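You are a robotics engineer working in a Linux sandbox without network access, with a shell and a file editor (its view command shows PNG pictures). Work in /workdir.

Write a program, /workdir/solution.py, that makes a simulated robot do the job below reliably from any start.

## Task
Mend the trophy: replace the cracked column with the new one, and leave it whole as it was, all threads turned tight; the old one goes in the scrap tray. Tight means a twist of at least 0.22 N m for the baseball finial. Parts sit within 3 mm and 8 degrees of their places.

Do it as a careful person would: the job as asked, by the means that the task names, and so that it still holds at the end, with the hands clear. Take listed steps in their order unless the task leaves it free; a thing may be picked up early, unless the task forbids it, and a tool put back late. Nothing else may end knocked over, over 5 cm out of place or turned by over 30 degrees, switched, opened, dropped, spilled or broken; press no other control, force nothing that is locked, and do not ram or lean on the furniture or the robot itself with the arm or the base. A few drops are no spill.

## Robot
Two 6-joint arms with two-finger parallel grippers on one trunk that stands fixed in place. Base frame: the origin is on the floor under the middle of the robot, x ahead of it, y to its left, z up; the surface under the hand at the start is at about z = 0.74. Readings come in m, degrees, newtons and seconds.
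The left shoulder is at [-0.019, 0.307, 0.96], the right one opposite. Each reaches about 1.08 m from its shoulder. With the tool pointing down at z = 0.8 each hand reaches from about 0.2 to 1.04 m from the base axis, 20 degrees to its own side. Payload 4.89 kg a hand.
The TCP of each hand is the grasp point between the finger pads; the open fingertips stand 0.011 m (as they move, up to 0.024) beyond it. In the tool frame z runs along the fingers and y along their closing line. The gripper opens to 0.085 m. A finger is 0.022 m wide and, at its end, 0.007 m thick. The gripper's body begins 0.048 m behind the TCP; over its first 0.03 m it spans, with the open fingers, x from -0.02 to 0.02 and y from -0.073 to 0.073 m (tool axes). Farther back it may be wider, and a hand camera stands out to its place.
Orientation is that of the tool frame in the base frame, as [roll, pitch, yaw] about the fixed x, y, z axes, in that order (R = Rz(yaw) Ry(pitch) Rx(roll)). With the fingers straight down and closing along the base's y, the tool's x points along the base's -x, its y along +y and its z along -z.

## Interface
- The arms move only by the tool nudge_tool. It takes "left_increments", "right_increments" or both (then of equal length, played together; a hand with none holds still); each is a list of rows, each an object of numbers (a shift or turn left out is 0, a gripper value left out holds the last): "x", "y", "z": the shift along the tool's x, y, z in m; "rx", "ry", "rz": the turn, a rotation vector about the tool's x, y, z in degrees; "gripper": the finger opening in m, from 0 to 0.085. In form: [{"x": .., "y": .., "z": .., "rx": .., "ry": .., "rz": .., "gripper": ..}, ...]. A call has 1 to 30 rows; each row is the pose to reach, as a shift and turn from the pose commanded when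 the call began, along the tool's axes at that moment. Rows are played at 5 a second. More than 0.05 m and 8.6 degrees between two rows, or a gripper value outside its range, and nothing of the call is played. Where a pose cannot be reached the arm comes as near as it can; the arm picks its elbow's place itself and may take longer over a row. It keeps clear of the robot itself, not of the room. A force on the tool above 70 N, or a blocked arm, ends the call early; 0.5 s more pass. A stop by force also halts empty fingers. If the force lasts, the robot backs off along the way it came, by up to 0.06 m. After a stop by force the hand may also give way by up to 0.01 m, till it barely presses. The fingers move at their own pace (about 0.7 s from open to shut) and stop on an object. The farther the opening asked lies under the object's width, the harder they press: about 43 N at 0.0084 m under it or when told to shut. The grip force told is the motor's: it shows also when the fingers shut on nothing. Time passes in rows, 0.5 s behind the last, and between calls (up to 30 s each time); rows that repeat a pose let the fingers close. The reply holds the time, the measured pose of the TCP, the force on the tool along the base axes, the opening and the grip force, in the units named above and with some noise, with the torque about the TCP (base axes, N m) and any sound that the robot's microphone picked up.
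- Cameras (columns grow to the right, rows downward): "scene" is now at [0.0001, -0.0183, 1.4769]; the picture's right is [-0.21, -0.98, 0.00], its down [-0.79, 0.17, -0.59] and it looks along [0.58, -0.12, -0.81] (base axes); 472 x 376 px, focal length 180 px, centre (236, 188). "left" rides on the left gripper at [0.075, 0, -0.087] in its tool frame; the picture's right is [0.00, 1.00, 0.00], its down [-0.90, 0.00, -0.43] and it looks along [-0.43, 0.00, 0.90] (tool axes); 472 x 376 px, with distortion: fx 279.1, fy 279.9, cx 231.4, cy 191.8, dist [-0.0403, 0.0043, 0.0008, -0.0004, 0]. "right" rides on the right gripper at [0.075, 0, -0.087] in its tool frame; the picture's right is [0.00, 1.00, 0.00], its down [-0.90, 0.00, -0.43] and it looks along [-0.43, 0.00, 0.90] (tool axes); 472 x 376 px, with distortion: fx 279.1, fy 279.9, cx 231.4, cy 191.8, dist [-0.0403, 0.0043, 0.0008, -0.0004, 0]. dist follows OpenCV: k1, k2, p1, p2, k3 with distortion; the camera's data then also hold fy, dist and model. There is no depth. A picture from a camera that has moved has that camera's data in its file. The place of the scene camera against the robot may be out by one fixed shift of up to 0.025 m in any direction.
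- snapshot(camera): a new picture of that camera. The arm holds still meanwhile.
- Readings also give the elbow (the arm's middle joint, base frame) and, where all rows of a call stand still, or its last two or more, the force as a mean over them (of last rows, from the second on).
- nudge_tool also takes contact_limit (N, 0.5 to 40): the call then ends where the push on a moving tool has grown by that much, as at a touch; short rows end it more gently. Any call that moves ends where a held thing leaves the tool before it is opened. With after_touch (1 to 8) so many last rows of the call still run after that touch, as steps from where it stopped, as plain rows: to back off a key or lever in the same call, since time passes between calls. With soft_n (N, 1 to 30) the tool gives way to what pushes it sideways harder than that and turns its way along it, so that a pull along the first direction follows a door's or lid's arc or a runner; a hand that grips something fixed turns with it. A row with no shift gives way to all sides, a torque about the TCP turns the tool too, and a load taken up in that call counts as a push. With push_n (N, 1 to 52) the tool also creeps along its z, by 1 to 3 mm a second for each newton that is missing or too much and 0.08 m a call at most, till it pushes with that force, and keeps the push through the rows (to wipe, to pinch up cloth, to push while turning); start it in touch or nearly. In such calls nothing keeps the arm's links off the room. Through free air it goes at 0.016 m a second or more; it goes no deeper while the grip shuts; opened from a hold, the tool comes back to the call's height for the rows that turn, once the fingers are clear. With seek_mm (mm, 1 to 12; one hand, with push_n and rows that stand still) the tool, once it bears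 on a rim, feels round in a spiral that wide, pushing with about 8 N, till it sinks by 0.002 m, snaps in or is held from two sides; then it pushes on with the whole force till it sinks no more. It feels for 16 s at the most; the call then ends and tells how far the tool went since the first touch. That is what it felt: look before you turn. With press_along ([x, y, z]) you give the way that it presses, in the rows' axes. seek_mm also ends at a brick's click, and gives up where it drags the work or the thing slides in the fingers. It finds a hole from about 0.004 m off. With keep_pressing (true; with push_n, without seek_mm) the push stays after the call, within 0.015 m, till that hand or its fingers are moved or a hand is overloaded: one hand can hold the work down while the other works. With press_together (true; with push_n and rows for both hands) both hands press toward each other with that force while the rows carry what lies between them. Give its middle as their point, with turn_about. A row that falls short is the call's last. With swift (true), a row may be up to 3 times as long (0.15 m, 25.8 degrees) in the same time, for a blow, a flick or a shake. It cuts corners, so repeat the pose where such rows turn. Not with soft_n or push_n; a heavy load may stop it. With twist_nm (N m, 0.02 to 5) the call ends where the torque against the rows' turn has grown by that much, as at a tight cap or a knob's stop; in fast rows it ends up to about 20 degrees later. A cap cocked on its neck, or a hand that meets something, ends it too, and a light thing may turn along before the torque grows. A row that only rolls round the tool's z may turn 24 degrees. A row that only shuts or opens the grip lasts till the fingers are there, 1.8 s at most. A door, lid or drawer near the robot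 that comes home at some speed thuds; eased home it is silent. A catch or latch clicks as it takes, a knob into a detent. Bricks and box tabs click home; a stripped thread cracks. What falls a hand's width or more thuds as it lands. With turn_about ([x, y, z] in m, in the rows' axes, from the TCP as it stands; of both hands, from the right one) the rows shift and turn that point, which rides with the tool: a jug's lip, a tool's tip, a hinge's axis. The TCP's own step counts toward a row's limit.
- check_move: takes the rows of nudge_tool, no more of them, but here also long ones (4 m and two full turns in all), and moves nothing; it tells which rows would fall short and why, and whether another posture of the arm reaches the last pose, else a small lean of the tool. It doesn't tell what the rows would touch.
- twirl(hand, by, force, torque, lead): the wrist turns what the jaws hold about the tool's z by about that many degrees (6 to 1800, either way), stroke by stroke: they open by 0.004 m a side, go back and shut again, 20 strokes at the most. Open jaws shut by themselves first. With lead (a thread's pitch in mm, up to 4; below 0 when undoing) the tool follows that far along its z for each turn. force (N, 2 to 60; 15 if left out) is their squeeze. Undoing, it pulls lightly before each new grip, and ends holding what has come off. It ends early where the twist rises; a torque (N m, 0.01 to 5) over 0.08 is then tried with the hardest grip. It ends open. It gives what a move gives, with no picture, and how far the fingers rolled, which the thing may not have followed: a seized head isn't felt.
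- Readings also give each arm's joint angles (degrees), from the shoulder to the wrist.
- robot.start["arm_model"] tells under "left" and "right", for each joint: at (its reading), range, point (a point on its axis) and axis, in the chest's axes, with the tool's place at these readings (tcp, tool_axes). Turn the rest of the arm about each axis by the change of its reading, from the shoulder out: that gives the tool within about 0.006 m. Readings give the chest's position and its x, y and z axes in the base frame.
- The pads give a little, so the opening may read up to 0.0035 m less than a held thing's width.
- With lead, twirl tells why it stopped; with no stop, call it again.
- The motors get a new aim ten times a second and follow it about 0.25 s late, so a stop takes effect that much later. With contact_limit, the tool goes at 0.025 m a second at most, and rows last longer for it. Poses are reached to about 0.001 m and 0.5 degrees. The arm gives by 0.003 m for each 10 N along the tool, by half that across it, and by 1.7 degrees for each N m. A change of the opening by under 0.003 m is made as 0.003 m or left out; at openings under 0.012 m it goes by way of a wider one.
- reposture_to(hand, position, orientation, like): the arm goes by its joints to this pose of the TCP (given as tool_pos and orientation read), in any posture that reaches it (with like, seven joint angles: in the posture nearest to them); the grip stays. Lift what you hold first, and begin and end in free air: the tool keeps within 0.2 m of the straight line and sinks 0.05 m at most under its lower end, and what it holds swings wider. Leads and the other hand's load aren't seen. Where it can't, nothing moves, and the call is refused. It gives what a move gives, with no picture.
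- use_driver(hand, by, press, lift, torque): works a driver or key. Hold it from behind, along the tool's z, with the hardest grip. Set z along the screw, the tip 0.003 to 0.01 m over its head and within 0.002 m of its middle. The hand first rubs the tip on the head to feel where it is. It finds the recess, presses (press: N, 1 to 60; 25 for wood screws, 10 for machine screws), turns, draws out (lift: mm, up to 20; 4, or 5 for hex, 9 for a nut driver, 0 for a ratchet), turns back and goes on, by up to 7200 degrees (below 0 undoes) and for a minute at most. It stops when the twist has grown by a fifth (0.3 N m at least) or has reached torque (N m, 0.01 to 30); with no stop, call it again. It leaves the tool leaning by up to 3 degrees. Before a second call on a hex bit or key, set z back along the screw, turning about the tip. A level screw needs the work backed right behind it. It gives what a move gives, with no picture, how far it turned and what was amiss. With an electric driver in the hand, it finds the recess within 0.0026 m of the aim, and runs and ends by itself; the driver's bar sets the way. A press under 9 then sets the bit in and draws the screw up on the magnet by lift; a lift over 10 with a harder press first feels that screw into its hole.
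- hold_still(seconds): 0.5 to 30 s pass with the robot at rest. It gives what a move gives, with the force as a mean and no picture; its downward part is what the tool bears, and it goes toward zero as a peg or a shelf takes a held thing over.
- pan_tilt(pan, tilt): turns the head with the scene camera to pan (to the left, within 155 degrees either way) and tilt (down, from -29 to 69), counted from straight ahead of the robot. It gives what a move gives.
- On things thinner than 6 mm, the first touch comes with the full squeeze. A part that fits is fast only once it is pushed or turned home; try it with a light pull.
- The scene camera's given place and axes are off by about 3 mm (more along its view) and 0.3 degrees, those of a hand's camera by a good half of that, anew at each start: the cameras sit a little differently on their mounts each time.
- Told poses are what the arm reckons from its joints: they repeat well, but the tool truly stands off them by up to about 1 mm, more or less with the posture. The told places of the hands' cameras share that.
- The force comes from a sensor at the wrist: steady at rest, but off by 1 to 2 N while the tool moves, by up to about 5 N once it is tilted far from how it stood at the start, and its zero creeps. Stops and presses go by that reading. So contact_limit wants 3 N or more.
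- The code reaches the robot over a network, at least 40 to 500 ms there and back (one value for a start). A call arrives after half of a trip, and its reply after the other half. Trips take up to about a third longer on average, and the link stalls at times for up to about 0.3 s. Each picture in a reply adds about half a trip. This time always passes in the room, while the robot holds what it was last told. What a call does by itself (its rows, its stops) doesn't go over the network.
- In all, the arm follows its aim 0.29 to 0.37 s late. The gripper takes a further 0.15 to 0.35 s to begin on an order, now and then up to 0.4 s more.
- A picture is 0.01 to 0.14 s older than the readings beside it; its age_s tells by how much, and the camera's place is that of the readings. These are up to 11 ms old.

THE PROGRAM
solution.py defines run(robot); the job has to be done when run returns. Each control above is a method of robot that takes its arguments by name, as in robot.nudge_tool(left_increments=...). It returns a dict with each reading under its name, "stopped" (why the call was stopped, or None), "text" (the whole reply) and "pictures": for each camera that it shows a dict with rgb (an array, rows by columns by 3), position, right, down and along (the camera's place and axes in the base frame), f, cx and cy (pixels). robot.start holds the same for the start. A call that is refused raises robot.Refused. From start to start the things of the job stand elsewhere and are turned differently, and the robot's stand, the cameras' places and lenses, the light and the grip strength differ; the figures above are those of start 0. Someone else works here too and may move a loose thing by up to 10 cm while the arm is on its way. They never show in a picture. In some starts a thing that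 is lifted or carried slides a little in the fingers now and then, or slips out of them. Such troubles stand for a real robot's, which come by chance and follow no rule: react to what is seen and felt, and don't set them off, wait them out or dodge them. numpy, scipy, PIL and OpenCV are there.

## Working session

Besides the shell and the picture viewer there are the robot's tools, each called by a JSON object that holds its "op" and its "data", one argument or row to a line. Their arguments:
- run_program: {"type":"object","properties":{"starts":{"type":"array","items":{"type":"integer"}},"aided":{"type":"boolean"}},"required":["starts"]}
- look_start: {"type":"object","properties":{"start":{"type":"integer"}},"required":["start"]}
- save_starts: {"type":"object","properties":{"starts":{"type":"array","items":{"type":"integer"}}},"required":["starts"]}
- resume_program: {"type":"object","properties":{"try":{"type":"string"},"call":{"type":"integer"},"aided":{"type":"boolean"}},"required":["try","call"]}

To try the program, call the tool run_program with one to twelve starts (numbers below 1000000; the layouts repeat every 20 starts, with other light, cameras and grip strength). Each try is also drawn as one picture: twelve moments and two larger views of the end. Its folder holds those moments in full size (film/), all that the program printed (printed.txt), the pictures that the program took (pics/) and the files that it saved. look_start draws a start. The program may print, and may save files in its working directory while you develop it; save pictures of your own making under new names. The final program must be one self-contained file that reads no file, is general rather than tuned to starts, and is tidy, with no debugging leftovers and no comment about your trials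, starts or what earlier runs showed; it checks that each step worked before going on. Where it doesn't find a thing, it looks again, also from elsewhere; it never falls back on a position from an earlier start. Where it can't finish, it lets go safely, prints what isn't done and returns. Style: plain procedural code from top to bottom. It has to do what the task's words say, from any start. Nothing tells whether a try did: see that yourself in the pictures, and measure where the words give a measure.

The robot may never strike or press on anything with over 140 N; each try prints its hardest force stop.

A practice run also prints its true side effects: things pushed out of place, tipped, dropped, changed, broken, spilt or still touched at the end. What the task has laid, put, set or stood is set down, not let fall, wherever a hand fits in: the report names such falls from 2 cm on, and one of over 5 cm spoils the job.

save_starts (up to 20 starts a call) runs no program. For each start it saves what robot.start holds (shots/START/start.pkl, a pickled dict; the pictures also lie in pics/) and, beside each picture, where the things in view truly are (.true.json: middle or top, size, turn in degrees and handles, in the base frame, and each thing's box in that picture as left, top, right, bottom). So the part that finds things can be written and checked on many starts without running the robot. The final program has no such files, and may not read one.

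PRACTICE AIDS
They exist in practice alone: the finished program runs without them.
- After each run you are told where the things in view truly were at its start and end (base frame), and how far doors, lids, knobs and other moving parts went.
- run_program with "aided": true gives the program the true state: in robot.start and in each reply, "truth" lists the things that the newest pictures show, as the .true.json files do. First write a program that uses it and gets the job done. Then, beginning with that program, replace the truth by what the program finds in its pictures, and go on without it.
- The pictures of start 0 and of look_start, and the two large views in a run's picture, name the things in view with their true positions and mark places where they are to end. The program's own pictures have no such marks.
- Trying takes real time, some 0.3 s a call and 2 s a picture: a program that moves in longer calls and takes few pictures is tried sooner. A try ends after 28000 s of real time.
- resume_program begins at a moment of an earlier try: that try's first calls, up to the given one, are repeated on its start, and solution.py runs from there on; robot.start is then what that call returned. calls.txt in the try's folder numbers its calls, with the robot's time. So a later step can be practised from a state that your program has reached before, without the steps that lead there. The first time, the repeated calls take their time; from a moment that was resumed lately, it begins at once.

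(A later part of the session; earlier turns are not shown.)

View /workdir/my/a.png

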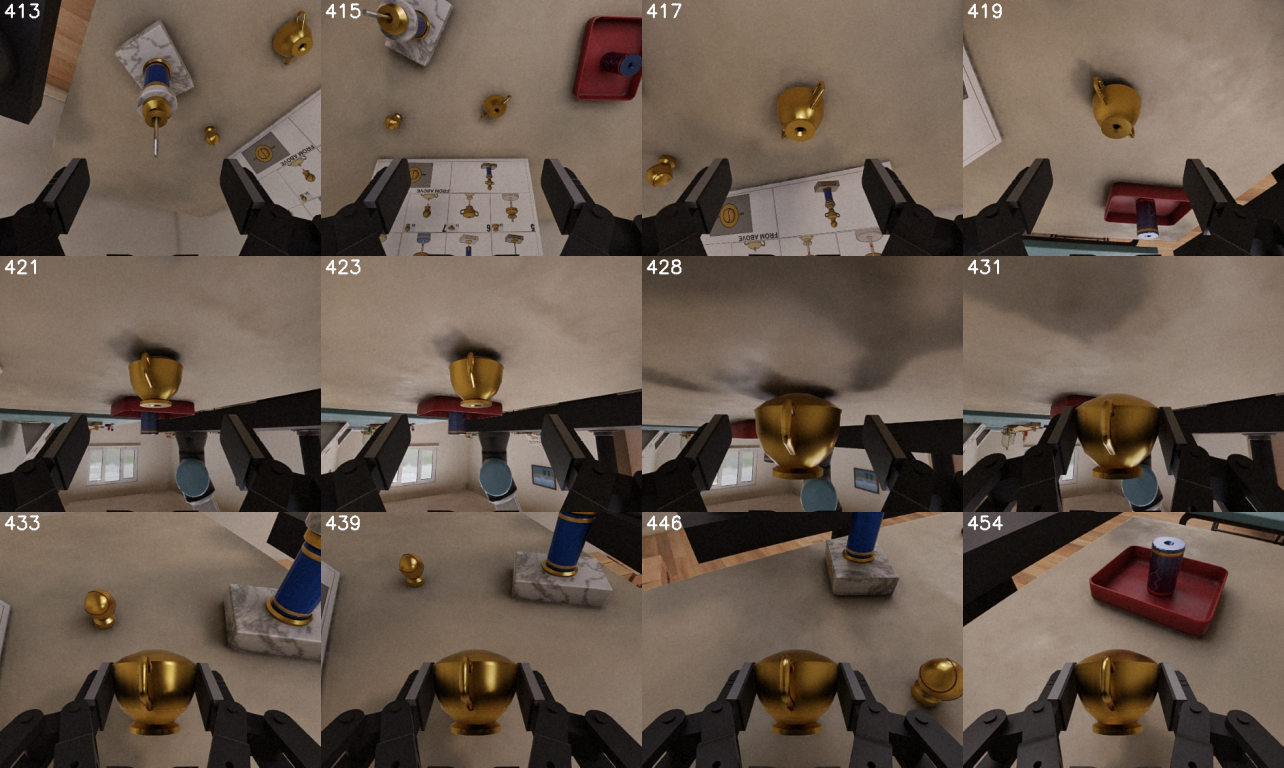

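```bash
cd /workdir; ls; wc -l src/*; cat b.sh fin.sh
```

```text
__pycache__
b.sh
ba.pkl
ba.py
build.sh
data.py
ed.py
explore1.py
explore2.py
explore3.py
explore4.py
explore5.py
fin.sh
gs.py
h1.py
h10.py
h11.py
h12.py
h13.py
h14.py
h15.py
h16.py
h17.py
h2.py
h3.py
h4.py
h5.py
h6.py
h7.py
h8.py
h9.py
kin0.py
lg.sh
lib0.py
lint.py
mk.sh
mock.py
mont.py
my
old
pics
runs
shapes0.py
shots
solution.py
src
start0
t1.py
t10.py
t11.py
t12.py
t13.py
t14.py
t15.py
t16.py
t17.py
t18.py
t19.py
t2.py
t20.py
t3.py
t4.py
t5.py
t6.py
t6r.py
t7.py
t8.py
t8r.sh
t9.py
t_kin.py
t_scene.py
tq.py
tr.sh
v2.py
vis0.py
vlib.py
x6.py
x7.py
x8.py
x9.py
yw.py
  141 src/10_head.py
  146 src/20_kin.py
  185 src/30_move.py
  164 src/40_see.py
  172 src/45_fit.py
  203 src/50_find.py
  137 src/55_grip.py
  602 src/60_job.py
   36 src/90_dev.py
 1786 total
#!/bin/bash
cd /workdir && ./build.sh src/10_head.py src/20_kin.py src/30_move.py src/40_see.py src/45_fit.py src/50_find.py src/55_grip.py src/60_job.py src/90_dev.py "$@"
#!/bin/bash
# final build: no logging hooks
cd /workdir && cat src/10_head.py src/20_kin.py src/30_move.py src/40_see.py src/45_fit.py src/50_find.py src/55_grip.py src/60_job.py | grep -v '^ *LOG\(_PLAY\|_LOOK\)\?(' > ${1:-solution.py}
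python3 -m py_compile ${1:-solution.py} && wc -l ${1:-solution.py}
```

```bash
cd /workdir; cat src/10_head* src/20_kin* src/30_move*
```

```text
"""Mends the trophy: takes it apart down to the cracked column, scraps that, and builds it up on the new one."""
from collections import Counter
from itertools import product
from types import SimpleNamespace

import cv2
import numpy as np
from scipy.spatial.transform import Rotation

TABLE = 0.74
UP = np.array([0.0, 0.0, 1.0])
ROD_TOP = 0.219
PITCH, THREAD = 0.00125, 0.008
BASE = np.array([0.13, 0.09, 0.032])
TOP = np.array([0.71, 1.28, 0.0])
TRAY = np.array([0.14, 0.17, 0.03])
TRAY_FLOOR = 0.004
LEAFLET = np.array([0.42, 0.193, 0.265])
LEANS = (-65.0, 45.0)  # how far the hand can lean near the table
APPROACH = 0.08
UNFIT = 1e5  # the cost of a pose that cannot be used

OLD, NEW, RING, DISC, RISER, URN, FINIAL = (
    "cracked column", "new column", "column ring", "marble disc", "cup riser", "urn", "finial")
WHOLE = [NEW, RING, DISC, RISER, URN, FINIAL]

# What is known of the robot and the table as the job goes on.
S = SimpleNamespace()


class Trouble(Exception):
    """A step did not work."""


# ---------------------------------------------------------------- the parts

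def wrap(angle, period=360.0):
    return (angle + period / 2) % period - period / 2


def flat(heading):
    a = np.radians(heading)
    return np.stack([np.cos(a), np.sin(a), 0 * a], -1)


def unit(v):
    return v / np.maximum(np.linalg.norm(v, axis=-1, keepdims=True), 1e-9)


def turned(yaw):
    return np.column_stack([flat(yaw), flat(yaw + 90), UP])


def bearing(v):
    return np.degrees(np.arctan2(v[..., 1], v[..., 0]))


def circle(radius, height, count=10):
    return radius * flat(np.arange(count) * 360.0 / count) + height * UP


def rectangle(length, width, height, count=5):
    t = np.linspace(-1, 1, count)
    sides = [(t, 0 * t + s) for s in (-1, 1)] + [(0 * t + s, t) for s in (-1, 1)]
    return np.vstack([np.stack([u * length / 2, v * width / 2, 0 * t + height], -1) for u, v in sides])


def lathe(colour, outline, seat=0, waist=0, hold=0, lean=0.0):
    """A round solid from its outline (radius, height), going up from the foot; lengths are given in mm.
    seat is the height of its foot in the trophy, waist the height at which it is widest. In the usual
    grip the fingers lean by lean and their lowest corner is at the height hold."""
    outline = np.array(outline, float) / 1000
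    outline = np.vstack([[0, outline[0, 1]], outline, [0, outline[-1, 1]]])
    step = np.diff(outline, axis=0)
    normal = unit(step[:, ::-1] * [1, -1])
    bend = np.degrees(np.arccos(np.clip((normal[1:] * normal[:-1]).sum(1), -1, 1)))
    rings, walls = [], []
    for i, (radius, height) in enumerate(outline[1:-1]):
        count = max(int(radius / 0.0004), 16)
        drawn = not 0.5 < bend[i] < 40  # sharp corners show as lines, and so do bands on a straight wall
        rings += [(radius, height, *normal[i], *normal[i + 1], drawn, 360.0 * k / count) for k in range(count)]
    for start, along, out in zip(outline, step, normal):
        count = int(np.linalg.norm(along) / 0.0025 + 0.7) if abs(out[0]) > 0.05 else 0
        walls += [(*(start + along * (k + 0.5) / count), *out, side) for k in range(count) for side in (-1, 1)]
    heights = np.linspace(outline[0, 1], outline[-1, 1], 100)
    radii = np.interp(np.clip(heights, heights[0] + 1e-6, heights[-1] - 1e-6), outline[:, 1], outline[:, 0])
    return SimpleNamespace(
        colour=colour, outline=outline, rings=np.array(rings).T, walls=np.array(walls).T, heights=heights,
        radii=radii, height=heights[-1], width=2 * radii.max(), two_faced=np.abs(radii - radii[::-1]).max() < 0.001,
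        seat=seat / 1000, waist=waist / 1000, hold=hold / 1000, lean=lean)


COLUMN = [(6.4, 0), (20, 0), (20.9, 1), (20.9, 3.9), (20.9, 8.1), (20.9, 61.9), (20.9, 66.1), (20.9, 69), (20, 70),
          (6.4, 70)]
BALL = [(17.75 * np.sin(a), 30.4 - 17.75 * np.cos(a)) for a in np.radians(np.linspace(28, 172, 12))]
SHAPES = {
    OLD: lathe("dark", COLUMN, seat=37, waist=35, hold=35, lean=35.0),
    NEW: lathe("blue", COLUMN, seat=37, waist=35, hold=35, lean=35.0),
    RING: lathe("gold", [(6.4, 0), (22, 0), (24.65, 2), (24.65, 10), (22, 12), (6.4, 12)],
                seat=107, waist=6, lean=27.0),
    DISC: lathe("white", [(6.4, 0), (27.3, 0), (28.9, 1.5), (28.9, 12.5), (27.3, 14), (6.4, 14)],
                seat=119, waist=7, lean=27.0),
    RISER: lathe("gold", [(6.4, 0), (19.8, 0), (19.8, 9), (10.8, 14), (10.8, 22.5), (14.9, 24), (14.9, 26), (6.4, 26)],
                 seat=133, waist=6, lean=27.0),
    URN: lathe("gold", [(6.4, 0), (15, 0), (14.5, 2), (12, 5.5), (18.5, 11), (24.7, 21), (28.3, 38), (20, 43.6),
                        (12, 47.2), (9, 48), (6.4, 48)], seat=159, waist=36, hold=21),
    FINIAL: lathe("gold", [(3, 0), (12.9, 0), (12.9, 8.7), (8.2, 12.3)] + BALL, seat=207, waist=30.4, hold=11),
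    "cup": lathe("gold", [(25.9, 32), (25.9, 34), (22.5, 37)]),
    "rod": lathe(None, [(2.9, 37), (2.9, 196), (2.9, 217.6), (1.9, 218.6)]),
}
# Points along the middle of the urn's two handles.
HANDLES = np.array([(side * r, 0, z) for side in (-1, 1) for r, z in
                    [(31, 34.5), (36, 35), (41, 33), (43, 29), (42.5, 24), (39, 19), (33, 15.5), (27, 14)]]) / 1000


def body(name, foot, axes=np.eye(3)):
    """A part somewhere: the middle of its underside, and its axes. The marble base has no round shape."""
    return SimpleNamespace(name=name, shape=SHAPES.get(name), foot=np.array(foot, float), axes=axes)


def middle(thing):
    return thing.foot + thing.axes[:, 2] * thing.shape.height / 2


def tilt(thing):
    return np.degrees(np.arctan2(np.hypot(*thing.axes[:2, 2]), thing.axes[2, 2]))


def underside(thing):
    """The height of a part's lowest point."""
    radii, heights = thing.shape.outline.T
    return thing.foot[2] + (heights * thing.axes[2, 2] - radii * np.hypot(*thing.axes[:2, 2])).min()


def seat(name):
    return np.array([*S.trophy[:2], TABLE + SHAPES[name].seat + S.unscrewed * (name == FINIAL)])


def trophy_bodies():
    axes = turned(S.trophy[2])
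    return [body("base", seat("rod"), axes)] + [body(name, seat(name), axes) for name in ["cup", "rod"] + S.stack]


# ---------------------------------------------------------------- the arm and the room it needs

FINGERS_DOWN = np.diag([-1.0, 1.0, -1.0])


def frame(pose):
    """Position and tool axes of a pose (x, y, z, heading, lean, bank). The fingers point down and lean
    toward the heading, with the camera behind them; bank tips their closing line out of the level."""
    pose = np.asarray(pose, float)
    angles = pose[..., [3, 5, 4]].reshape(-1, 3) * [1, 1, -1]
    axes = Rotation.from_euler("ZXY", angles, degrees=True).as_matrix() @ FINGERS_DOWN
    return pose[..., :3], axes.reshape(pose.shape[:-1] + (3, 3))


def pose_of(position, axes):
    heading, bank, lean = Rotation.from_matrix(axes @ FINGERS_DOWN).as_euler("ZXY", degrees=True).T
    return np.concatenate([position, np.stack([heading, -lean, bank], -1)], -1)


def finger_reach(width):
    """How far the fingertips stand beyond the TCP at an opening."""
    return np.sqrt(0.0571 ** 2 - (width / 2 - 0.0049) ** 2) - 0.032


def measure_arm(start):
    model = start["arm_model"]["right"]
    p = np.array(model["point"]) + start["chest position"]
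    tcp = np.array(model["tcp"]) + start["chest position"]
    n = np.array(model["axis"][1])
    return SimpleNamespace(
        base=p[0], upper=np.linalg.norm(np.cross(p[3] - p[1], n)), fore=np.linalg.norm(np.cross(p[4] - p[3], n)),
        side=(p[5] - p[0]) @ n, wrist=abs((p[6] - p[5]) @ model["axis"][5]), tool=abs((tcp - p[5]) @ model["axis"][6]))


def arm_at(poses):
    """For each pose: room left to the arm's own limits (m), the wrist's roll, and points of the arm."""
    arm = S.arm
    p, axes = frame(poses)
    hand = p - arm.tool * axes[..., 2]
    out = hand - arm.base
    radius = np.maximum(np.hypot(out[..., 0], out[..., 1]), arm.side + 1e-6)
    swing = bearing(out) - np.degrees(np.arcsin(arm.side / radius))
    ahead, side = flat(swing), flat(swing + 90)
    link = unit(np.cross(axes[..., 2], side))
    roll = np.degrees(np.arctan2(-(link * axes[..., 1]).sum(-1), -(link * axes[..., 0]).sum(-1)))
    wrist = hand - arm.wrist * link - arm.side * side
    reach = np.linalg.norm(wrist - arm.base, axis=-1)
    forward = ((wrist - arm.base) * ahead).sum(-1)
    rise = np.arctan2(wrist[..., 2] - arm.base[2], forward)
    rise = rise + np.arccos(np.clip((arm.upper ** 2 + reach ** 2 - arm.fore ** 2) / (2 * arm.upper * reach), -1, 1))
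    elbow = arm.base + arm.upper * (ahead * np.cos(rise)[..., None] + UP * np.sin(rise)[..., None])
    shoulder = arm.base + arm.side * side
    camera = p + axes @ np.array([0.08, 0.0, -0.1])
    knuckle = hand - arm.wrist * link
    left_arm = [np.linalg.norm(q[..., :2] - [0.06, 0.25], axis=-1) - 0.26 for q in (hand, knuckle, camera)]
    room = np.min([reach - 0.195, arm.upper + arm.fore - 0.04 - reach, forward - 0.14,
                   np.linalg.norm(hand - shoulder, axis=-1) - 0.24,
                   np.linalg.norm(camera - shoulder, axis=-1) - 0.25, *left_arm], axis=0)
    points = np.stack([hand, knuckle, wrist, wrist + 0.25 * (elbow - wrist)], -2)
    return room, -roll, points


def hand_spheres(opening):
    """Spheres (x, y, z, radius) in the tool frame that cover the gripper and its camera."""
    tip, half = finger_reach(opening), opening / 2
    side = [(x, half + 0.0035, tip - back, 0.0055) for x in (-0.007, 0.007) for back in (0.004, 0.013)]
    side += [(0, half + 0.006, tip - 0.026, 0.013), (0, half + 0.010, tip - 0.050, 0.020),
             (0, half / 2 + 0.032, -0.070, 0.022)]
    behind = [(0, 0, -0.07, 0.028), (0, 0, -0.11, 0.04), (0, 0, -0.15, 0.045), (0, 0, -0.195, 0.05),
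              (0.08, 0, -0.098, 0.028), (0.045, 0, -0.12, 0.025)]
    return np.array(side + [(x, -y, z, r) for x, y, z, r in side] + behind)


def load_spheres():
    """The same for the part in the hand."""
    thing = S.held
    points = [circle(radius, height, 8) for radius in (0.004, thing.shape.width / 2 - 0.005)
              for height in (0.006, thing.shape.height - 0.006)]
    points = thing.foot + np.vstack(points + [HANDLES] * (thing.name == URN)) @ thing.axes.T
    return np.column_stack([points, np.full(len(points), 0.006)])


def solid_distance(*gaps):
    """Distance to a solid, from the distances beyond its faces."""
    gaps = np.array(gaps)
    return np.linalg.norm(np.maximum(gaps, 0), axis=0) + np.minimum(gaps.max(0), 0)


def box_gaps(points, place, size):
    """Distances beyond the sides and the top of a box that stands on the table at (x, y, yaw)."""
    local = (points - [place[0], place[1], TABLE]) @ turned(place[2])
    return np.abs(local[..., 0]) - size[0] / 2, np.abs(local[..., 1]) - size[1] / 2, local[..., 2] - size[2]


def inland(points):
    """How far points lie inside the table's edge."""
    return -np.maximum(*box_gaps(points, S.table, TOP)[:2])


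def body_distance(points, thing):
    if thing.shape is None:
        return solid_distance(*box_gaps(points, S.trophy, BASE))
    x, y, z = np.moveaxis((points - thing.foot) @ thing.axes, -1, 0)
    half = thing.shape.height / 2
    gap = solid_distance(np.hypot(x, y) - thing.shape.width / 2, np.abs(z - half) - half)
    if thing.name == URN:
        gap = np.minimum(gap, solid_distance(np.abs(x) - 0.046, np.abs(y) - 0.005, np.abs(z - 0.025) - 0.014))
    return gap


def distance(points, ignore=()):
    """Distance from points to the nearest of the table, the things known on it, the walls behind it and
    to its right, and the robot's stand."""
    x, y, z = np.moveaxis(points, -1, 0)
    things = list(S.loose.values()) + ([] if S.trophy is None or "trophy" in ignore else trophy_bodies())
    gaps = [body_distance(points, thing) for thing in things if thing.name not in ignore]
    gaps += [z - TABLE + ("table" in ignore), solid_distance(x - 0.17, z - 0.81)]
    if S.table is not None:
        gaps += [S.table[0] + TOP[0] / 2 + 0.03 - x, y - S.table[1] + TOP[1] / 2 + 0.2]
    if S.leaflet is not None:
        back = flat(S.leaflet[2] + 90)
        foot = np.append(S.leaflet[:2], TABLE) - LEAFLET[1] / 2 * back
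        gaps.append(np.maximum(solid_distance(*box_gaps(points, S.leaflet, LEAFLET)),
                               (points - foot) @ unit(UP - 1.9 * back)))
    if S.tray is not None and "tray" not in ignore:
        along, across, above = box_gaps(points, S.tray, TRAY)
        gaps.append(solid_distance(np.abs(np.maximum(along, across) + 0.004) - 0.004, above))
    return np.min(gaps, axis=0)


def clearance(poses, opening, ignore=(), loaded=False):
    """For each pose: the least gap between the arm, with its load, and the things around it."""
    p, axes = frame(poses)
    spheres = np.vstack([hand_spheres(opening)] + ([load_spheres()] if loaded else []))
    points = p[..., None, :] + np.einsum("...ij,kj->...ki", axes, spheres[:, :3])
    gap = (distance(points, ignore) - spheres[:, 3]).min(-1)
    return np.minimum(gap, (distance(arm_at(poses)[2]) - 0.068).min(-1))


def near_mishap(poses):
    """For each pose: how near (0 to 1) it is to one in which something went wrong."""
    gaps = poses[..., None, :] - np.reshape(S.blocked, (-1, 6))
    far = np.hypot(np.linalg.norm(gaps[..., :3], axis=-1) / 0.08, np.linalg.norm(wrap(gaps[..., 3:]), axis=-1) / 60)
    return (1 - far).max(-1, initial=0)


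# ---------------------------------------------------------------- moving

def told_pose(hand="right"):
    turn = Rotation.from_euler("xyz", S.reply[hand + "_orientation"], degrees=True)
    return np.array(S.reply[hand + "_tool_pos"], float), turn.as_matrix()


def wrist_roll():
    return S.reply["right_joint angles"][6]


def row(shift=(0, 0, 0), turn=(0, 0, 0), opening=None):
    values = dict(zip(("x", "y", "z", "rx", "ry", "rz"), map(float, [*shift, *turn])))
    if opening is not None:
        values["gripper"] = float(opening)
    return values


def play(rows, **options):
    """Plays rows with the right hand, keeps track of its commanded pose and notices a part that has
    slipped out. Gives the stop, if any."""
    position, axes = S.aim
    try:
        S.reply = S.robot.nudge_tool(right_increments=rows, **options)
    except S.robot.Refused as refusal:
        raise Trouble(f"a move was refused ({refusal})")
    shift = axes @ [rows[-1][k] for k in ("x", "y", "z")]
    turn = Rotation.from_rotvec([rows[-1][k] for k in ("rx", "ry", "rz")], degrees=True)
    told, told_axes = told_pose()
    short = "out of reach" in S.reply["text"]
    if short:
        S.aim = told, told_axes
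    elif not S.reply["stopped"]:
        S.aim = position + shift, axes @ turn.as_matrix()
    elif turn.magnitude() < 1e-3 and np.linalg.norm(np.cross(told - position, unit(shift))) < 0.002:
        S.aim = position + unit(shift) * ((told - position) @ unit(shift)), axes
    else:
        S.aim = told, told_axes
    LOG_PLAY(rows, options)
    if S.held and S.reply["right_gripper_width"] < S.grip_width - 0.007:
        S.fallen, S.held = S.held.name, None
        raise Trouble(f"the {S.fallen} slipped out of the fingers")
    if short:
        raise Trouble("the arm fell short of a pose")
    return S.reply["stopped"]


def follow(poses, opening=None, **options):
    """Goes through poses, one a row."""
    for first in range(0, len(poses), 30):
        position, axes = S.aim
        rows = [row(axes.T @ (p - position), Rotation.from_matrix(axes.T @ a).as_rotvec(degrees=True), opening)
                for p, a in zip(*frame(poses[first:first + 30]))]
        if play(rows, **options):
            return S.reply["stopped"]
    return None


def shift_by(shift, step=0.02, **options):
    """A straight move along the base's axes."""
    local = S.aim[1].T @ shift
    count = int(np.clip(np.ceil(np.linalg.norm(local) / step), 1, 30))
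    return play([row(local * (i + 1) / count) for i in range(count)], **options)


def feel(shift, limit, slack=0.001, step=0.004):
    """A straight move that ends where the hand meets something. Gives the length of the way left."""
    way, goal, left = unit(shift), told_pose()[0] + shift, np.linalg.norm(shift)
    for _ in range(8):
        stopped = shift_by(left * way, step, contact_limit=limit)
        before, left = left, (goal - told_pose()[0]) @ way
        if not stopped or left < slack or left > before - 0.001:
            break
    return left


def roll_by(angle, sink=0.0, step=23.5, **options):
    count = int(np.ceil(abs(angle) / step))
    return play([row((0, 0, sink * (i + 1) / count), (0, 0, angle * (i + 1) / count)) for i in range(count)], **options)


def take_reading():
    """Lets the measured pose correct the reckoning of the commanded one, which drifts."""
    told, told_axes = told_pose()
    drift = Rotation.from_matrix(S.aim[1].T @ told_axes).as_rotvec()
    S.aim = S.aim[0] + 0.4 * (told - S.aim[0]), S.aim[1] @ Rotation.from_rotvec(0.4 * drift).as_matrix()


def trim(position):
    """A short, exact move to a position."""
    take_reading()
    if np.linalg.norm(position - S.aim[0]) > 0.0004:
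        shift_by(position - S.aim[0], 0.01)


def close_to(width):
    """Shuts the fingers on something of a known width; tells whether it is there."""
    play([row(opening=width - 0.012)] * 2)
    S.grip_width = S.reply["right_gripper_width"]
    return abs(S.grip_width - width + 0.002) < 0.005


def open_to(opening):
    S.held = None
    play([row(opening=opening)])


def leg(a, b):
    """Poses from a to b, in steps that fit a row. A load is carried slowly."""
    level, upright = (0.015, 0.03) if S.held else (0.045, 0.045)
    count = np.ceil(max(np.linalg.norm((b - a)[:3] / [level, level, upright]),
                        np.linalg.norm((b - a)[3:]) * (1 + max(abs(a[5]), abs(b[5])) / 100) / 8, 1e-6))
    return a + np.outer(np.arange(1, count + 1) / count, b - a)


def route(goal, opening):
    """The best clear way to a pose: the quickest, and with a load also low and well over the table."""
    here, goal, loaded = pose_of(*S.aim), np.array(goal, float), bool(S.held)
    rolls, swings = arm_at(np.array([here, goal]))[1], bearing(np.array([here, goal])[:, :3] - S.arm.base)
    turn = swings[1] - swings[0] - rolls[1] + rolls[0]
    goal[3] = here[3] + turn + wrap(goal[3] - here[3] - turn)  # the way round that the wrist allows
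    aside = flat(bearing(goal - here) + 90)
    outward = flat(bearing((here + goal)[:3] / 2 - S.arm.base))
    paths = [leg(here, goal)]
    for rise, share, bulge in product((0, 0.04, 0.08, 0.14, 0.2, 0.26, 0.34, 0.42), (0, 0.25, 0.5, 0.75, 1),
                                      (0 * aside, 0.11 * aside, -0.11 * aside, 0.17 * outward)):
        first, second = np.maximum([here[2], goal[2]], min(here[2], goal[2]) + rise)
        between = here + share * (goal - here) + np.r_[bulge, 0, 0, 0]
        corners = [here] + [np.r_[p[:2], z, p[3:]] for p, z in
                            ((here, first), (between, first), (between, second), (goal, second), (goal, goal[2]))]
        legs = [leg(a, b) for a, b in zip(corners, corners[1:]) if np.abs(b - a).max() > 1e-6] or paths[:1]
        if max(first, second) < 1.32:
            paths.append(np.vstack([np.vstack([poses, poses[-1:]]) for poses in legs])[:-1])
    def effort(path):
        risk = path[:, 2] - TABLE + 2 * np.maximum(0.12 - inland(path[:, :3]), 0) if loaded else 0
        return (1 + 20 * risk + 20 * near_mishap(path)).sum()
    paths.sort(key=effort)
    ends = clearance(np.array([here, goal]), opening, loaded=loaded) - 0.002
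    best, least = None, np.inf
    for path in paths:
        room, roll, _ = arm_at(path)
        gone, left = [np.linalg.norm(path[:, :3] - end[:3], axis=1) for end in (here, goal)]
        wanted = np.minimum(0.03, np.minimum(ends[0] + 0.2 * gone, ends[1] + 0.2 * left))
        lack = max((wanted - clearance(path, opening, loaded=loaded)).max(), -0.012 - room.min(), 0)
        lack += (np.abs(np.diff(roll)) > 90).any()
        if lack < least - 0.002:
            best, least = path, lack
        if least < 0.002:
            break
    LOG("route", len(best), least)
    if least > 0.03:
        S.blocked.append(goal)
        raise Trouble("the arm has no clear way")
    return best


def travel(goal, opening=None):
    """Goes to a pose through free air."""
    if follow(route(goal, max(opening or 0, S.reply["right_gripper_width"])), opening):
        raise Trouble(f"the arm was stopped on its way ({S.reply['stopped']})")
    take_reading()


def shifted(poses, shift):
    return np.concatenate([poses[..., :3] + shift, poses[..., 3:]], -1)


def upright_pose(position, roll):
    """The pose with the fingers straight down and the wrist at a given roll."""
    return np.r_[position, arm_at(np.r_[position, 0, 0, 0])[1] - roll, 0, 0]


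def choose(poses, ways, opening, ignore=(), cost=0.0):
    """Which of some poses is the best to reach, each coming from a step along its way, and at what cost."""
    paths = np.array([shifted(poses, share * ways) for share in np.linspace(0, 1, 4)])
    room, roll, _ = arm_at(paths)
    room, roll = room.min(0), roll[0]
    gap = clearance(paths, opening, ("table", *ignore)).min(0)
    cost = (cost + 3000 * np.maximum(0.04 - gap, 0) + 30000 * np.maximum(0.01 - gap, 0)
            + 1000 * np.maximum(0.03 - room, 0) + 1e5 * np.maximum(-room, 0) + 0.1 * np.abs(roll)
            + 0.1 * np.abs(roll - wrist_roll()) + 400 * near_mishap(paths).max(0)
            + UNFIT * ((gap < 0.0005) | (room < -0.01) | (np.abs(roll) > 168)))
    return cost.argmin(), cost.min()
```

```bash
cd /workdir; cat src/40_see* src/45_fit*
```

```text
# ---------------------------------------------------------------- pictures

def project(view, points):
    """Pixels at which points of the base frame show."""
    local = (points - view.position) @ view.axes
    xy = local[..., :2] / np.maximum(local[..., 2:], 1e-3)
    x, y = xy[..., 0], xy[..., 1]
    k1, k2, p1, p2, k3 = view.dist
    r2 = np.minimum(x * x + y * y, 3.0)
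    gain = 1 + r2 * (k1 + r2 * (k2 + r2 * k3))
    bent = [x * gain + 2 * p1 * x * y + p2 * (r2 + 2 * x * x), y * gain + p1 * (r2 + 2 * y * y) + 2 * p2 * x * y]
    return np.stack(bent, -1) * view.focal + view.centre


def sample(image, pixels):
    shape = pixels.shape[:-1]
    count = int(np.prod(shape))
    at = np.zeros((-(-count // 512) * 512, 2), np.float32)
    at[:count] = np.clip(pixels.reshape(-1, 2), -9, 9999)
    values = cv2.remap(image, at.reshape(-1, 512, 2), None, cv2.INTER_LINEAR)
    return values.reshape((-1,) + image.shape[2:])[:count].reshape(shape + image.shape[2:])


def ramp(values, low, high):
    return np.clip((values - low) / (high - low), 0, 1).astype(np.float32)


def table_grid(step):
    """Points on the table's top; before its place is known, on the part that is always ahead of the robot."""
    low, high = ((0.3, -0.65), (0.8, 0.4)) if S.table is None else (S.table - TOP / 2, S.table + TOP / 2)
    x, y = np.meshgrid(np.arange(low[0], high[0], step), np.arange(low[1], high[1], step), indexing="ij")
    return np.stack([x, y, np.full_like(x, TABLE)], -1)


def remount(view, change):
    view.position = view.position + view.axes @ change[:3]
    view.axes = view.axes @ Rotation.from_rotvec(change[3:]).as_matrix()


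def camera_of(picture):
    axes = np.array([picture["right"], picture["down"], picture["along"]], float).T
    return np.array(picture["position"], float), Rotation.from_matrix(axes).as_matrix()


def make_view(reply, camera):
    """A picture with its camera, and with maps of the colours as judged against the table's colour."""
    picture = reply["pictures"][camera]
    position, axes = camera_of(picture)
    view = SimpleNamespace(
        position=position, axes=axes, focal=np.array([picture["f"], picture.get("fy", picture["f"])]),
        centre=np.array([picture["cx"], picture["cy"]]), dist=np.array(picture.get("dist", np.zeros(5)), float),
        size=np.array(picture["rgb"].shape[1::-1]), tool=None)
    if camera == "right":
        view.tool = np.array(reply["right_tool_pos"]), axes @ S.camera[1].T
        view.opening = reply["right_gripper_width"]
        view.position = view.tool[0] + view.tool[1] @ S.camera[0]
        remount(view, S.mounting)
    blurred = cv2.GaussianBlur(picture["rgb"].astype(np.float32), (0, 0), 0.8)
    r, g, b = np.moveaxis(blurred, -1, 0)
    view.smooth = np.dstack([blurred.mean(-1), 0.8 * (r - b), r - g])
    r, g, b = np.moveaxis(np.log(blurred + 8), -1, 0)
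    tones = np.dstack([r - b, r - g, (r + g + b) / 3])
    if camera not in S.table_tone:
        top = table_grid(0.015)
        top = top if S.table is None else top[(distance(top, ["table"]) > 0.08) & (inland(top) > 0.06)]
        seen = sample(tones, project(view, top)).reshape(-1, 3)
        seen = seen[seen[:, 2] > 0] if seen.any() else tones.reshape(-1, 3)
        S.table_tone[camera] = np.median(seen[seen[:, 2] > np.percentile(seen[:, 2], 80) - 0.5], axis=0)
    warm, rosy, light = np.moveaxis(tones - S.table_tone[camera], -1, 0)
    red = ramp(rosy - 0.5 * warm, 0.15, 0.35) * ramp(warm, 0.1, 0.3)
    gold = ramp(warm, 0.2, 0.5) * (1 - red)
    view.maps = {
        "red": red,
        "gold": gold,
        "blue": ramp(-warm, 0.35, 0.7),
        "dark": ramp(-light - 0.8 * warm - 0.3 * rosy, 0.45, 0.75) * (1 - gold),
        "white": ramp(-warm, 0.03, 0.15) * ramp(warm, -0.55, -0.35) * ramp(light, -0.8, -0.5),
        "table": ramp(-np.abs(warm), -0.16, -0.10) * ramp(-np.abs(rosy), -0.10, -0.06) * ramp(light, -0.7, -0.5)}
    return view


def look(camera="right"):
    reply = S.robot.snapshot(camera=camera)
    LOG_LOOK(camera, reply)
    return make_view({**S.reply, **reply}, camera)


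def match(view, template, xs, ys, yaws):
    """The place (x, y, yaw) where a template of coloured points fits best, and how well."""
    x, y = np.meshgrid(xs, ys, indexing="ij")
    origins = np.stack([x, y, np.full_like(x, TABLE)], -1).reshape(-1, 1, 3)
    best = None, -np.inf
    for yaw in yaws:
        score = sum(weight * sample(view.maps[colour], project(view, origins + points @ turned(yaw).T)).mean(-1)
                    for colour, weight, points in template)
        if score.max() > best[1]:
            best = np.append(origins[score.argmax(), 0, :2], yaw), score.max()
    return best


def match_near(view, template, place, radius, turn):
    steps = np.linspace(-1, 1, 9)
    return match(view, template, place[0] + radius * steps, place[1] + radius * steps,
                 place[2] + turn * steps if turn else place[2:])


def find_leaflet(view):
    def rim(margin):
        low = [(u, margin) for u in np.linspace(-0.19, 0.19, 11)]
        sides = [(s * (LEAFLET[0] / 2 - margin), v) for s in (-1, 1) for v in np.linspace(0.02, 0.12, 4)]
        u, v = np.array(low + sides).T
        return np.stack([u, -LEAFLET[1] / 2 + 0.59 * v, 0.81 * v], -1)
    def template(margin):
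        return [("white", 1, rim(margin)), ("table", 0.5, rim(-margin)), ("white", -0.5, rim(-margin))]
    place, _ = match(view, template(0.025), np.arange(0.45, 1.05, 0.02), np.arange(-0.7, 0.5, 0.025),
                     np.arange(-135, -44, 9))
    place, _ = match_near(view, template(0.012), place, 0.03, 9)
    place, score = match_near(view, template(0.006), place, 0.012, 4)
    return place if score > 0.6 else None


def find_tray(view):
    def template(margin):
        inner, outer = [rectangle(*(TRAY[:2] + 2 * m), 0.02) for m in (-margin, margin)]
        return [("red", 1, inner), ("red", -1, outer)]
    grid = table_grid(0.02)
    redness = cv2.blur(sample(view.maps["red"], project(view, grid + 0.02 * UP)), (6, 6))
    x, y, _ = grid.reshape(-1, 3)[redness.argmax()]
    results = []
    for yaw in (0.0, 45.0, 90.0, 135.0):
        place = x, y, yaw
        for margin, radius, turn in ((0.02, 0.04, 20), (0.01, 0.016, 12), (0.006, 0.006, 6)):
            place, score = match_near(view, template(margin), place, radius, turn)
        results.append((score, place))
    score, place = max(results, key=lambda result: result[0])
    return place if score > 0.5 else None


def find_trophy(view):
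    upper = np.vstack([circle(0.012, h, 4) for h in (0.18, 0.195, 0.215, 0.238)])
    slab = np.vstack([circle(0.035, BASE[2], 6), circle(0.045, BASE[2], 6)])
    template = [("gold", 1, upper), ("white", 0.7, slab), ("dark", 0.3, circle(0.01, 0.07, 4)),
                ("gold", -0.5, circle(0.06, 0.235, 8))]
    place, _ = match(view, template, np.arange(0.25, 0.9, 0.012), np.arange(-0.7, 0.5, 0.012), [0.0])
    def outline(margin):
        inner, outer = [rectangle(*(BASE[:2] + 2 * m), 0.025, 7) for m in (-margin, margin)]
        return template + [("white", 1.5, inner), ("white", -1.5, outer)]
    place, _ = match_near(view, outline(0.012), place, 0.016, 80)
    place, _ = match_near(view, outline(0.008), place, 0.008, 16)
    return place if match_near(view, template, place, 0.0, 0)[1] > 0.9 else None


def find_table(view):
    """The place of the table's top, by its near and left edges."""
    def template(margin):
        near = np.array([(-TOP[0] / 2, y, 0) for y in np.linspace(-0.3, 0.6, 24)])
        left = np.array([(x, TOP[1] / 2, 0) for x in np.linspace(-0.32, -0.02, 12)])
        return [("table", side, edge + side * margin * flat(inward))
                for edge, inward in ((near, 0), (left, -90)) for side in (1, -1)]
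    place, _ = match(view, template(0.02), np.arange(0.45, 0.8, 0.015), np.arange(-0.45, 0.2, 0.015), [0.0])
    place, score = match_near(view, template(0.008), place, 0.02, 0)
    return place if score > 0.8 else None


# ---------------------------------------------------------------- fitting the parts' shapes to pictures

def lathe_lines(shape, eye):
    """Points on the outline and creases of a round solid seen from a point of its own frame:
    places, tangents, outward directions and whether they are on the outline."""
    far = np.hypot(eye[0], eye[1])
    r, z, nr1, nz1, nr2, nz2, drawn, angle = shape.rings
    toward = far * np.cos(np.radians(angle - bearing(eye))) - r
    faces1, faces2 = nr1 * toward + nz1 * (eye[2] - z) > 0, nr2 * toward + nz2 * (eye[2] - z) > 0
    keep = (faces1 != faces2) | (faces1 & (drawn > 0))
    out = flat(angle)
    rings = [r[:, None] * out + z[:, None] * UP, flat(angle + 90),
             (nr1 + nr2)[:, None] * out + (nz1 + nz2)[:, None] * UP, (faces1 != faces2) & (r > 0.007)]
    r, z, nr, nz, side = shape.walls
    cosine = (r - nz * (eye[2] - z) / nr) / max(far, 1e-6)
    out = flat(bearing(eye) + side * np.degrees(np.arccos(np.clip(cosine, -1, 1))))
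    walls = [r[:, None] * out + z[:, None] * UP, nr[:, None] * UP - nz[:, None] * out,
             nr[:, None] * out + nz[:, None] * UP, r > 0]
    return [np.concatenate([a[keep], b[np.abs(cosine) < 1]]) for a, b in zip(rings, walls)]


def base_lines(eye):
    """The same for the marble base: the edges of its top."""
    points = rectangle(*BASE, 22)
    out = np.repeat([[0, -1, 0], [0, 1, 0], [-1, 0, 0], [1, 0, 0]], 22, axis=0).astype(float)
    return points, np.cross(UP, out), out + UP, ((eye - points) * out).sum(1) < 0


def covered(points, eye, bodies):
    """Which points lie behind one of the bodies."""
    ray = unit(eye - points)
    hidden = np.zeros(len(points), bool)
    for thing in bodies:
        shape = thing.shape
        heights, radius = ([0, BASE[2]], 0.08) if shape is None else (shape.heights, shape.width / 2)
        size = np.hypot(radius, np.ptp(heights) / 2)
        start, way = (points - thing.foot) @ thing.axes, ray @ thing.axes
        centre = np.mean(heights) * UP - start
        nearest = (centre * way).sum(1)
        near = (centre ** 2).sum(1) - nearest ** 2 < size ** 2
        along = nearest[near, None] + np.linspace(-size, size, 36)
        x, y, z = np.moveaxis(start[near, None] + along[..., None] * way[near, None], -1, 0)
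        if shape is None:
            depth = np.minimum(BASE[0] / 2 - np.abs(x), BASE[1] / 2 - np.abs(y))
        else:
            depth = np.interp(z, heights, shape.radii) - np.hypot(x, y)
        hidden[near] |= ((depth > 0.0005) & (z > heights[0]) & (z < heights[-1]) & (along > 0.001)).any(1)
    return hidden


def shown(view, points, bodies):
    """Which points are in the picture and hidden neither by bodies nor by the fingers."""
    seen = (np.abs(project(view, points) / view.size - 0.5) < 0.49).all(-1)
    seen &= (points - view.position) @ view.axes[:, 2] > 0.03
    if view.tool is not None:
        eye, local = [(p - view.tool[0]) @ view.tool[1] for p in (view.position, points)]
        tip = finger_reach(view.opening)
        for x in (0.011, 0.0, -0.011):
            share = (x - eye[0]) / np.minimum(local[:, 0] - eye[0], -1e-6)
            cross = eye + share[:, None] * (local - eye)
            inward = np.abs(cross[:, 1]) - view.opening / 2
            seen &= ~((share < 1) & (cross[:, 2] < tip + 0.001) & (inward > 0.0005)
                      & (inward < 0.009 + 0.6 * (tip - cross[:, 2])))
    seen[seen] = ~covered(points[seen], view.position, bodies)
    return seen


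def lines(view, bodies, others):
    """The bodies' lines that a picture should show: places, one pixel's step across them,
    and for each point of an outline the body's number (else -1)."""
    found = []
    for number, thing in enumerate(bodies):
        eye = (view.position - thing.foot) @ thing.axes
        points, tangents, outward, outline = base_lines(eye) if thing.shape is None else lathe_lines(thing.shape, eye)
        across = unit(np.cross(tangents, points - eye))
        across *= np.sign((across * outward).sum(1, keepdims=True) + 1e-12)
        found.append(np.column_stack([thing.foot + points @ thing.axes.T, across @ thing.axes.T,
                                      np.where(outline, number, -1)]))
    found = np.vstack(found)
    found = found[shown(view, found[:, :3], [*bodies, *others])]
    scale = (found[:, :3] - view.position) @ view.axes[:, 2] / view.focal[0]
    return found[:, :3], found[:, 3:6] * scale[:, None], found[:, 6].astype(int)


def edges(view, points, across, reach):
    """For each point: how far (px) across its line the strongest edge lies, and its strength (0 to 1)."""
    steps = np.arange(-reach - 0.75, reach + 0.76, 0.25)
    colours = sample(view.smooth, project(view, points[:, None] + steps[:, None] * across[:, None]))
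    slope = np.linalg.norm(colours[:, 4:] - colours[:, :-4], axis=-1)
    peaks = np.where((slope[:, 1:-1] >= slope[:, 2:]) & (slope[:, 1:-1] > slope[:, :-2]), slope[:, 1:-1], 0)
    steps = steps[3:-3]
    best = (peaks * (1 - 0.6 * (steps / reach) ** 2)).argmax(1)
    rows = np.arange(len(points))
    before, peak, after = slope[rows, best], peaks[rows, best], slope[rows, best + 2]
    fine = np.clip(0.125 * (after - before) / np.maximum(2 * peak - before - after, 1e-6), -0.15, 0.15)
    return steps[best] + fine, ramp(peak / (colours[rows, best + 3, 0] + 30), 0.012, 0.05)


def move_bodies(bodies, shift, turn=(0, 0, 0), pivot=0.0):
    matrix = Rotation.from_rotvec(turn).as_matrix()
    return [body(thing.name, pivot + matrix @ (thing.foot - pivot) + shift, matrix @ thing.axes) for thing in bodies]


def agreement(view, bodies, others, shifts=np.zeros((1, 3)), blur=0.0):
    """For each shift of the bodies: the contrast across their lines, how much of their own colour
    lies just inside their outline, and how much just outside (each 0 to 1)."""
    points, across, owner = lines(view, bodies, others)
    pick = slice(None, None, len(points) // 200 + 1)
    points, across, owner = points[pick], across[pick], owner[pick]
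    colours = np.array([thing.shape.colour if thing.shape else "white" for thing in bodies] + [None])[owner]
    if len(points) < 40 or not colours.any():
        return np.zeros((3, len(shifts)))
    across = across * max(2.0, blur / np.linalg.norm(across, axis=1).mean())
    inner, outer = [project(view, shifts[:, None] + points + side * across) for side in (-1, 1)]
    first, second = sample(view.smooth, inner), sample(view.smooth, outer)
    contrast = ramp(np.linalg.norm(first - second, axis=-1) / (first[..., 0] + 30), 0.02, 0.2)
    within, beyond = [np.hstack([sample(view.maps[c], side[:, colours == c]) for c in set(colours) - {None}])
                      for side in (inner, outer)]
    return np.array([contrast.mean(1), within.mean(1), beyond.mean(1)])


def slide(views, bodies, others, radius, plane=np.eye(3)[:2]):
    """The bodies, shifted within a plane to where they agree best with the pictures, and how well."""
    count = 2 * int(min(radius / 0.0015, 10)) + 1
    shifts = np.array(list(product(np.linspace(-radius, radius, count), repeat=2))) @ plane
    scores = np.mean([[1, 1, -1] @ agreement(view, bodies, others, shifts, 1.3 * radius / count) for view in views], 0)
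    best = (scores - 0.05 * (shifts ** 2).sum(1) / radius ** 2).argmax()
    return move_bodies(bodies, shifts[best]), scores[best]


def fit(views, bodies, others, leeway, axes=np.eye(3), camera_leeway=np.zeros(6)):
    """Moves bodies as one until their lines lie on the edges in the pictures. leeway tells how freely they may
    shift along and turn about the axes. With camera_leeway the hand camera's mounting is corrected too.
    Gives the bodies and the share of their lines that was found."""
    stiffness = (np.r_[leeway, camera_leeway] + 1e-7) ** -2
    pivot = np.mean([thing.foot if thing.shape is None else middle(thing) for thing in bodies], axis=0)
    total, share = np.zeros(12), 0.0
    for reach in (12, 10, 8, 6, 5) * bool(np.any(camera_leeway)) + (4, 3, 2.5, 2, 1.5, 1.5):
        normal, pull, hits = np.diag(stiffness), -total * stiffness, []
        for view in views:
            points, across, _ = lines(view, bodies, others)
            if len(points) < 40:
                continue
            miss, strength = edges(view, points, across, reach)
            rate = across / (across ** 2).sum(1, keepdims=True)
            jacobian = np.column_stack([rate @ axes, np.cross(points - pivot, rate) @ axes, -rate @ view.axes,
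                                        -np.cross(points - view.position, rate) @ view.axes])
            weight = strength * np.maximum(1 - (miss / (reach + 0.2)) ** 2, 0) ** 2
            normal += jacobian.T @ (jacobian * weight[:, None])
            pull += jacobian.T @ (miss * weight)
            hits.append(strength * (np.abs(miss) < 1.0))
        if not hits:
            return bodies, 0.0
        step = np.linalg.solve(normal, pull)
        total, share = total + step, np.concatenate(hits).mean()
        bodies, pivot = move_bodies(bodies, axes @ step[:3], axes @ step[3:6], pivot), pivot + axes @ step[:3]
        if np.any(camera_leeway):
            S.mounting = S.mounting + step[6:]
            for view in views:
                remount(view, step[6:])
    return bodies, share


def best_fit(views, bodies, others, leeway, axes, *rounds):
    """Like fit, but begun from many places: each round lists (shift, turn) from the best fit so far."""
    best = bodies, 0.0
    for jumps in rounds:
        starts = [move_bodies(best[0], shift, turn, middle(best[0][-1])) for shift, turn in jumps]
        best = max([best] + [fit(views, start, others, leeway, axes) for start in starts], key=lambda result: result[1])
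    return best
```

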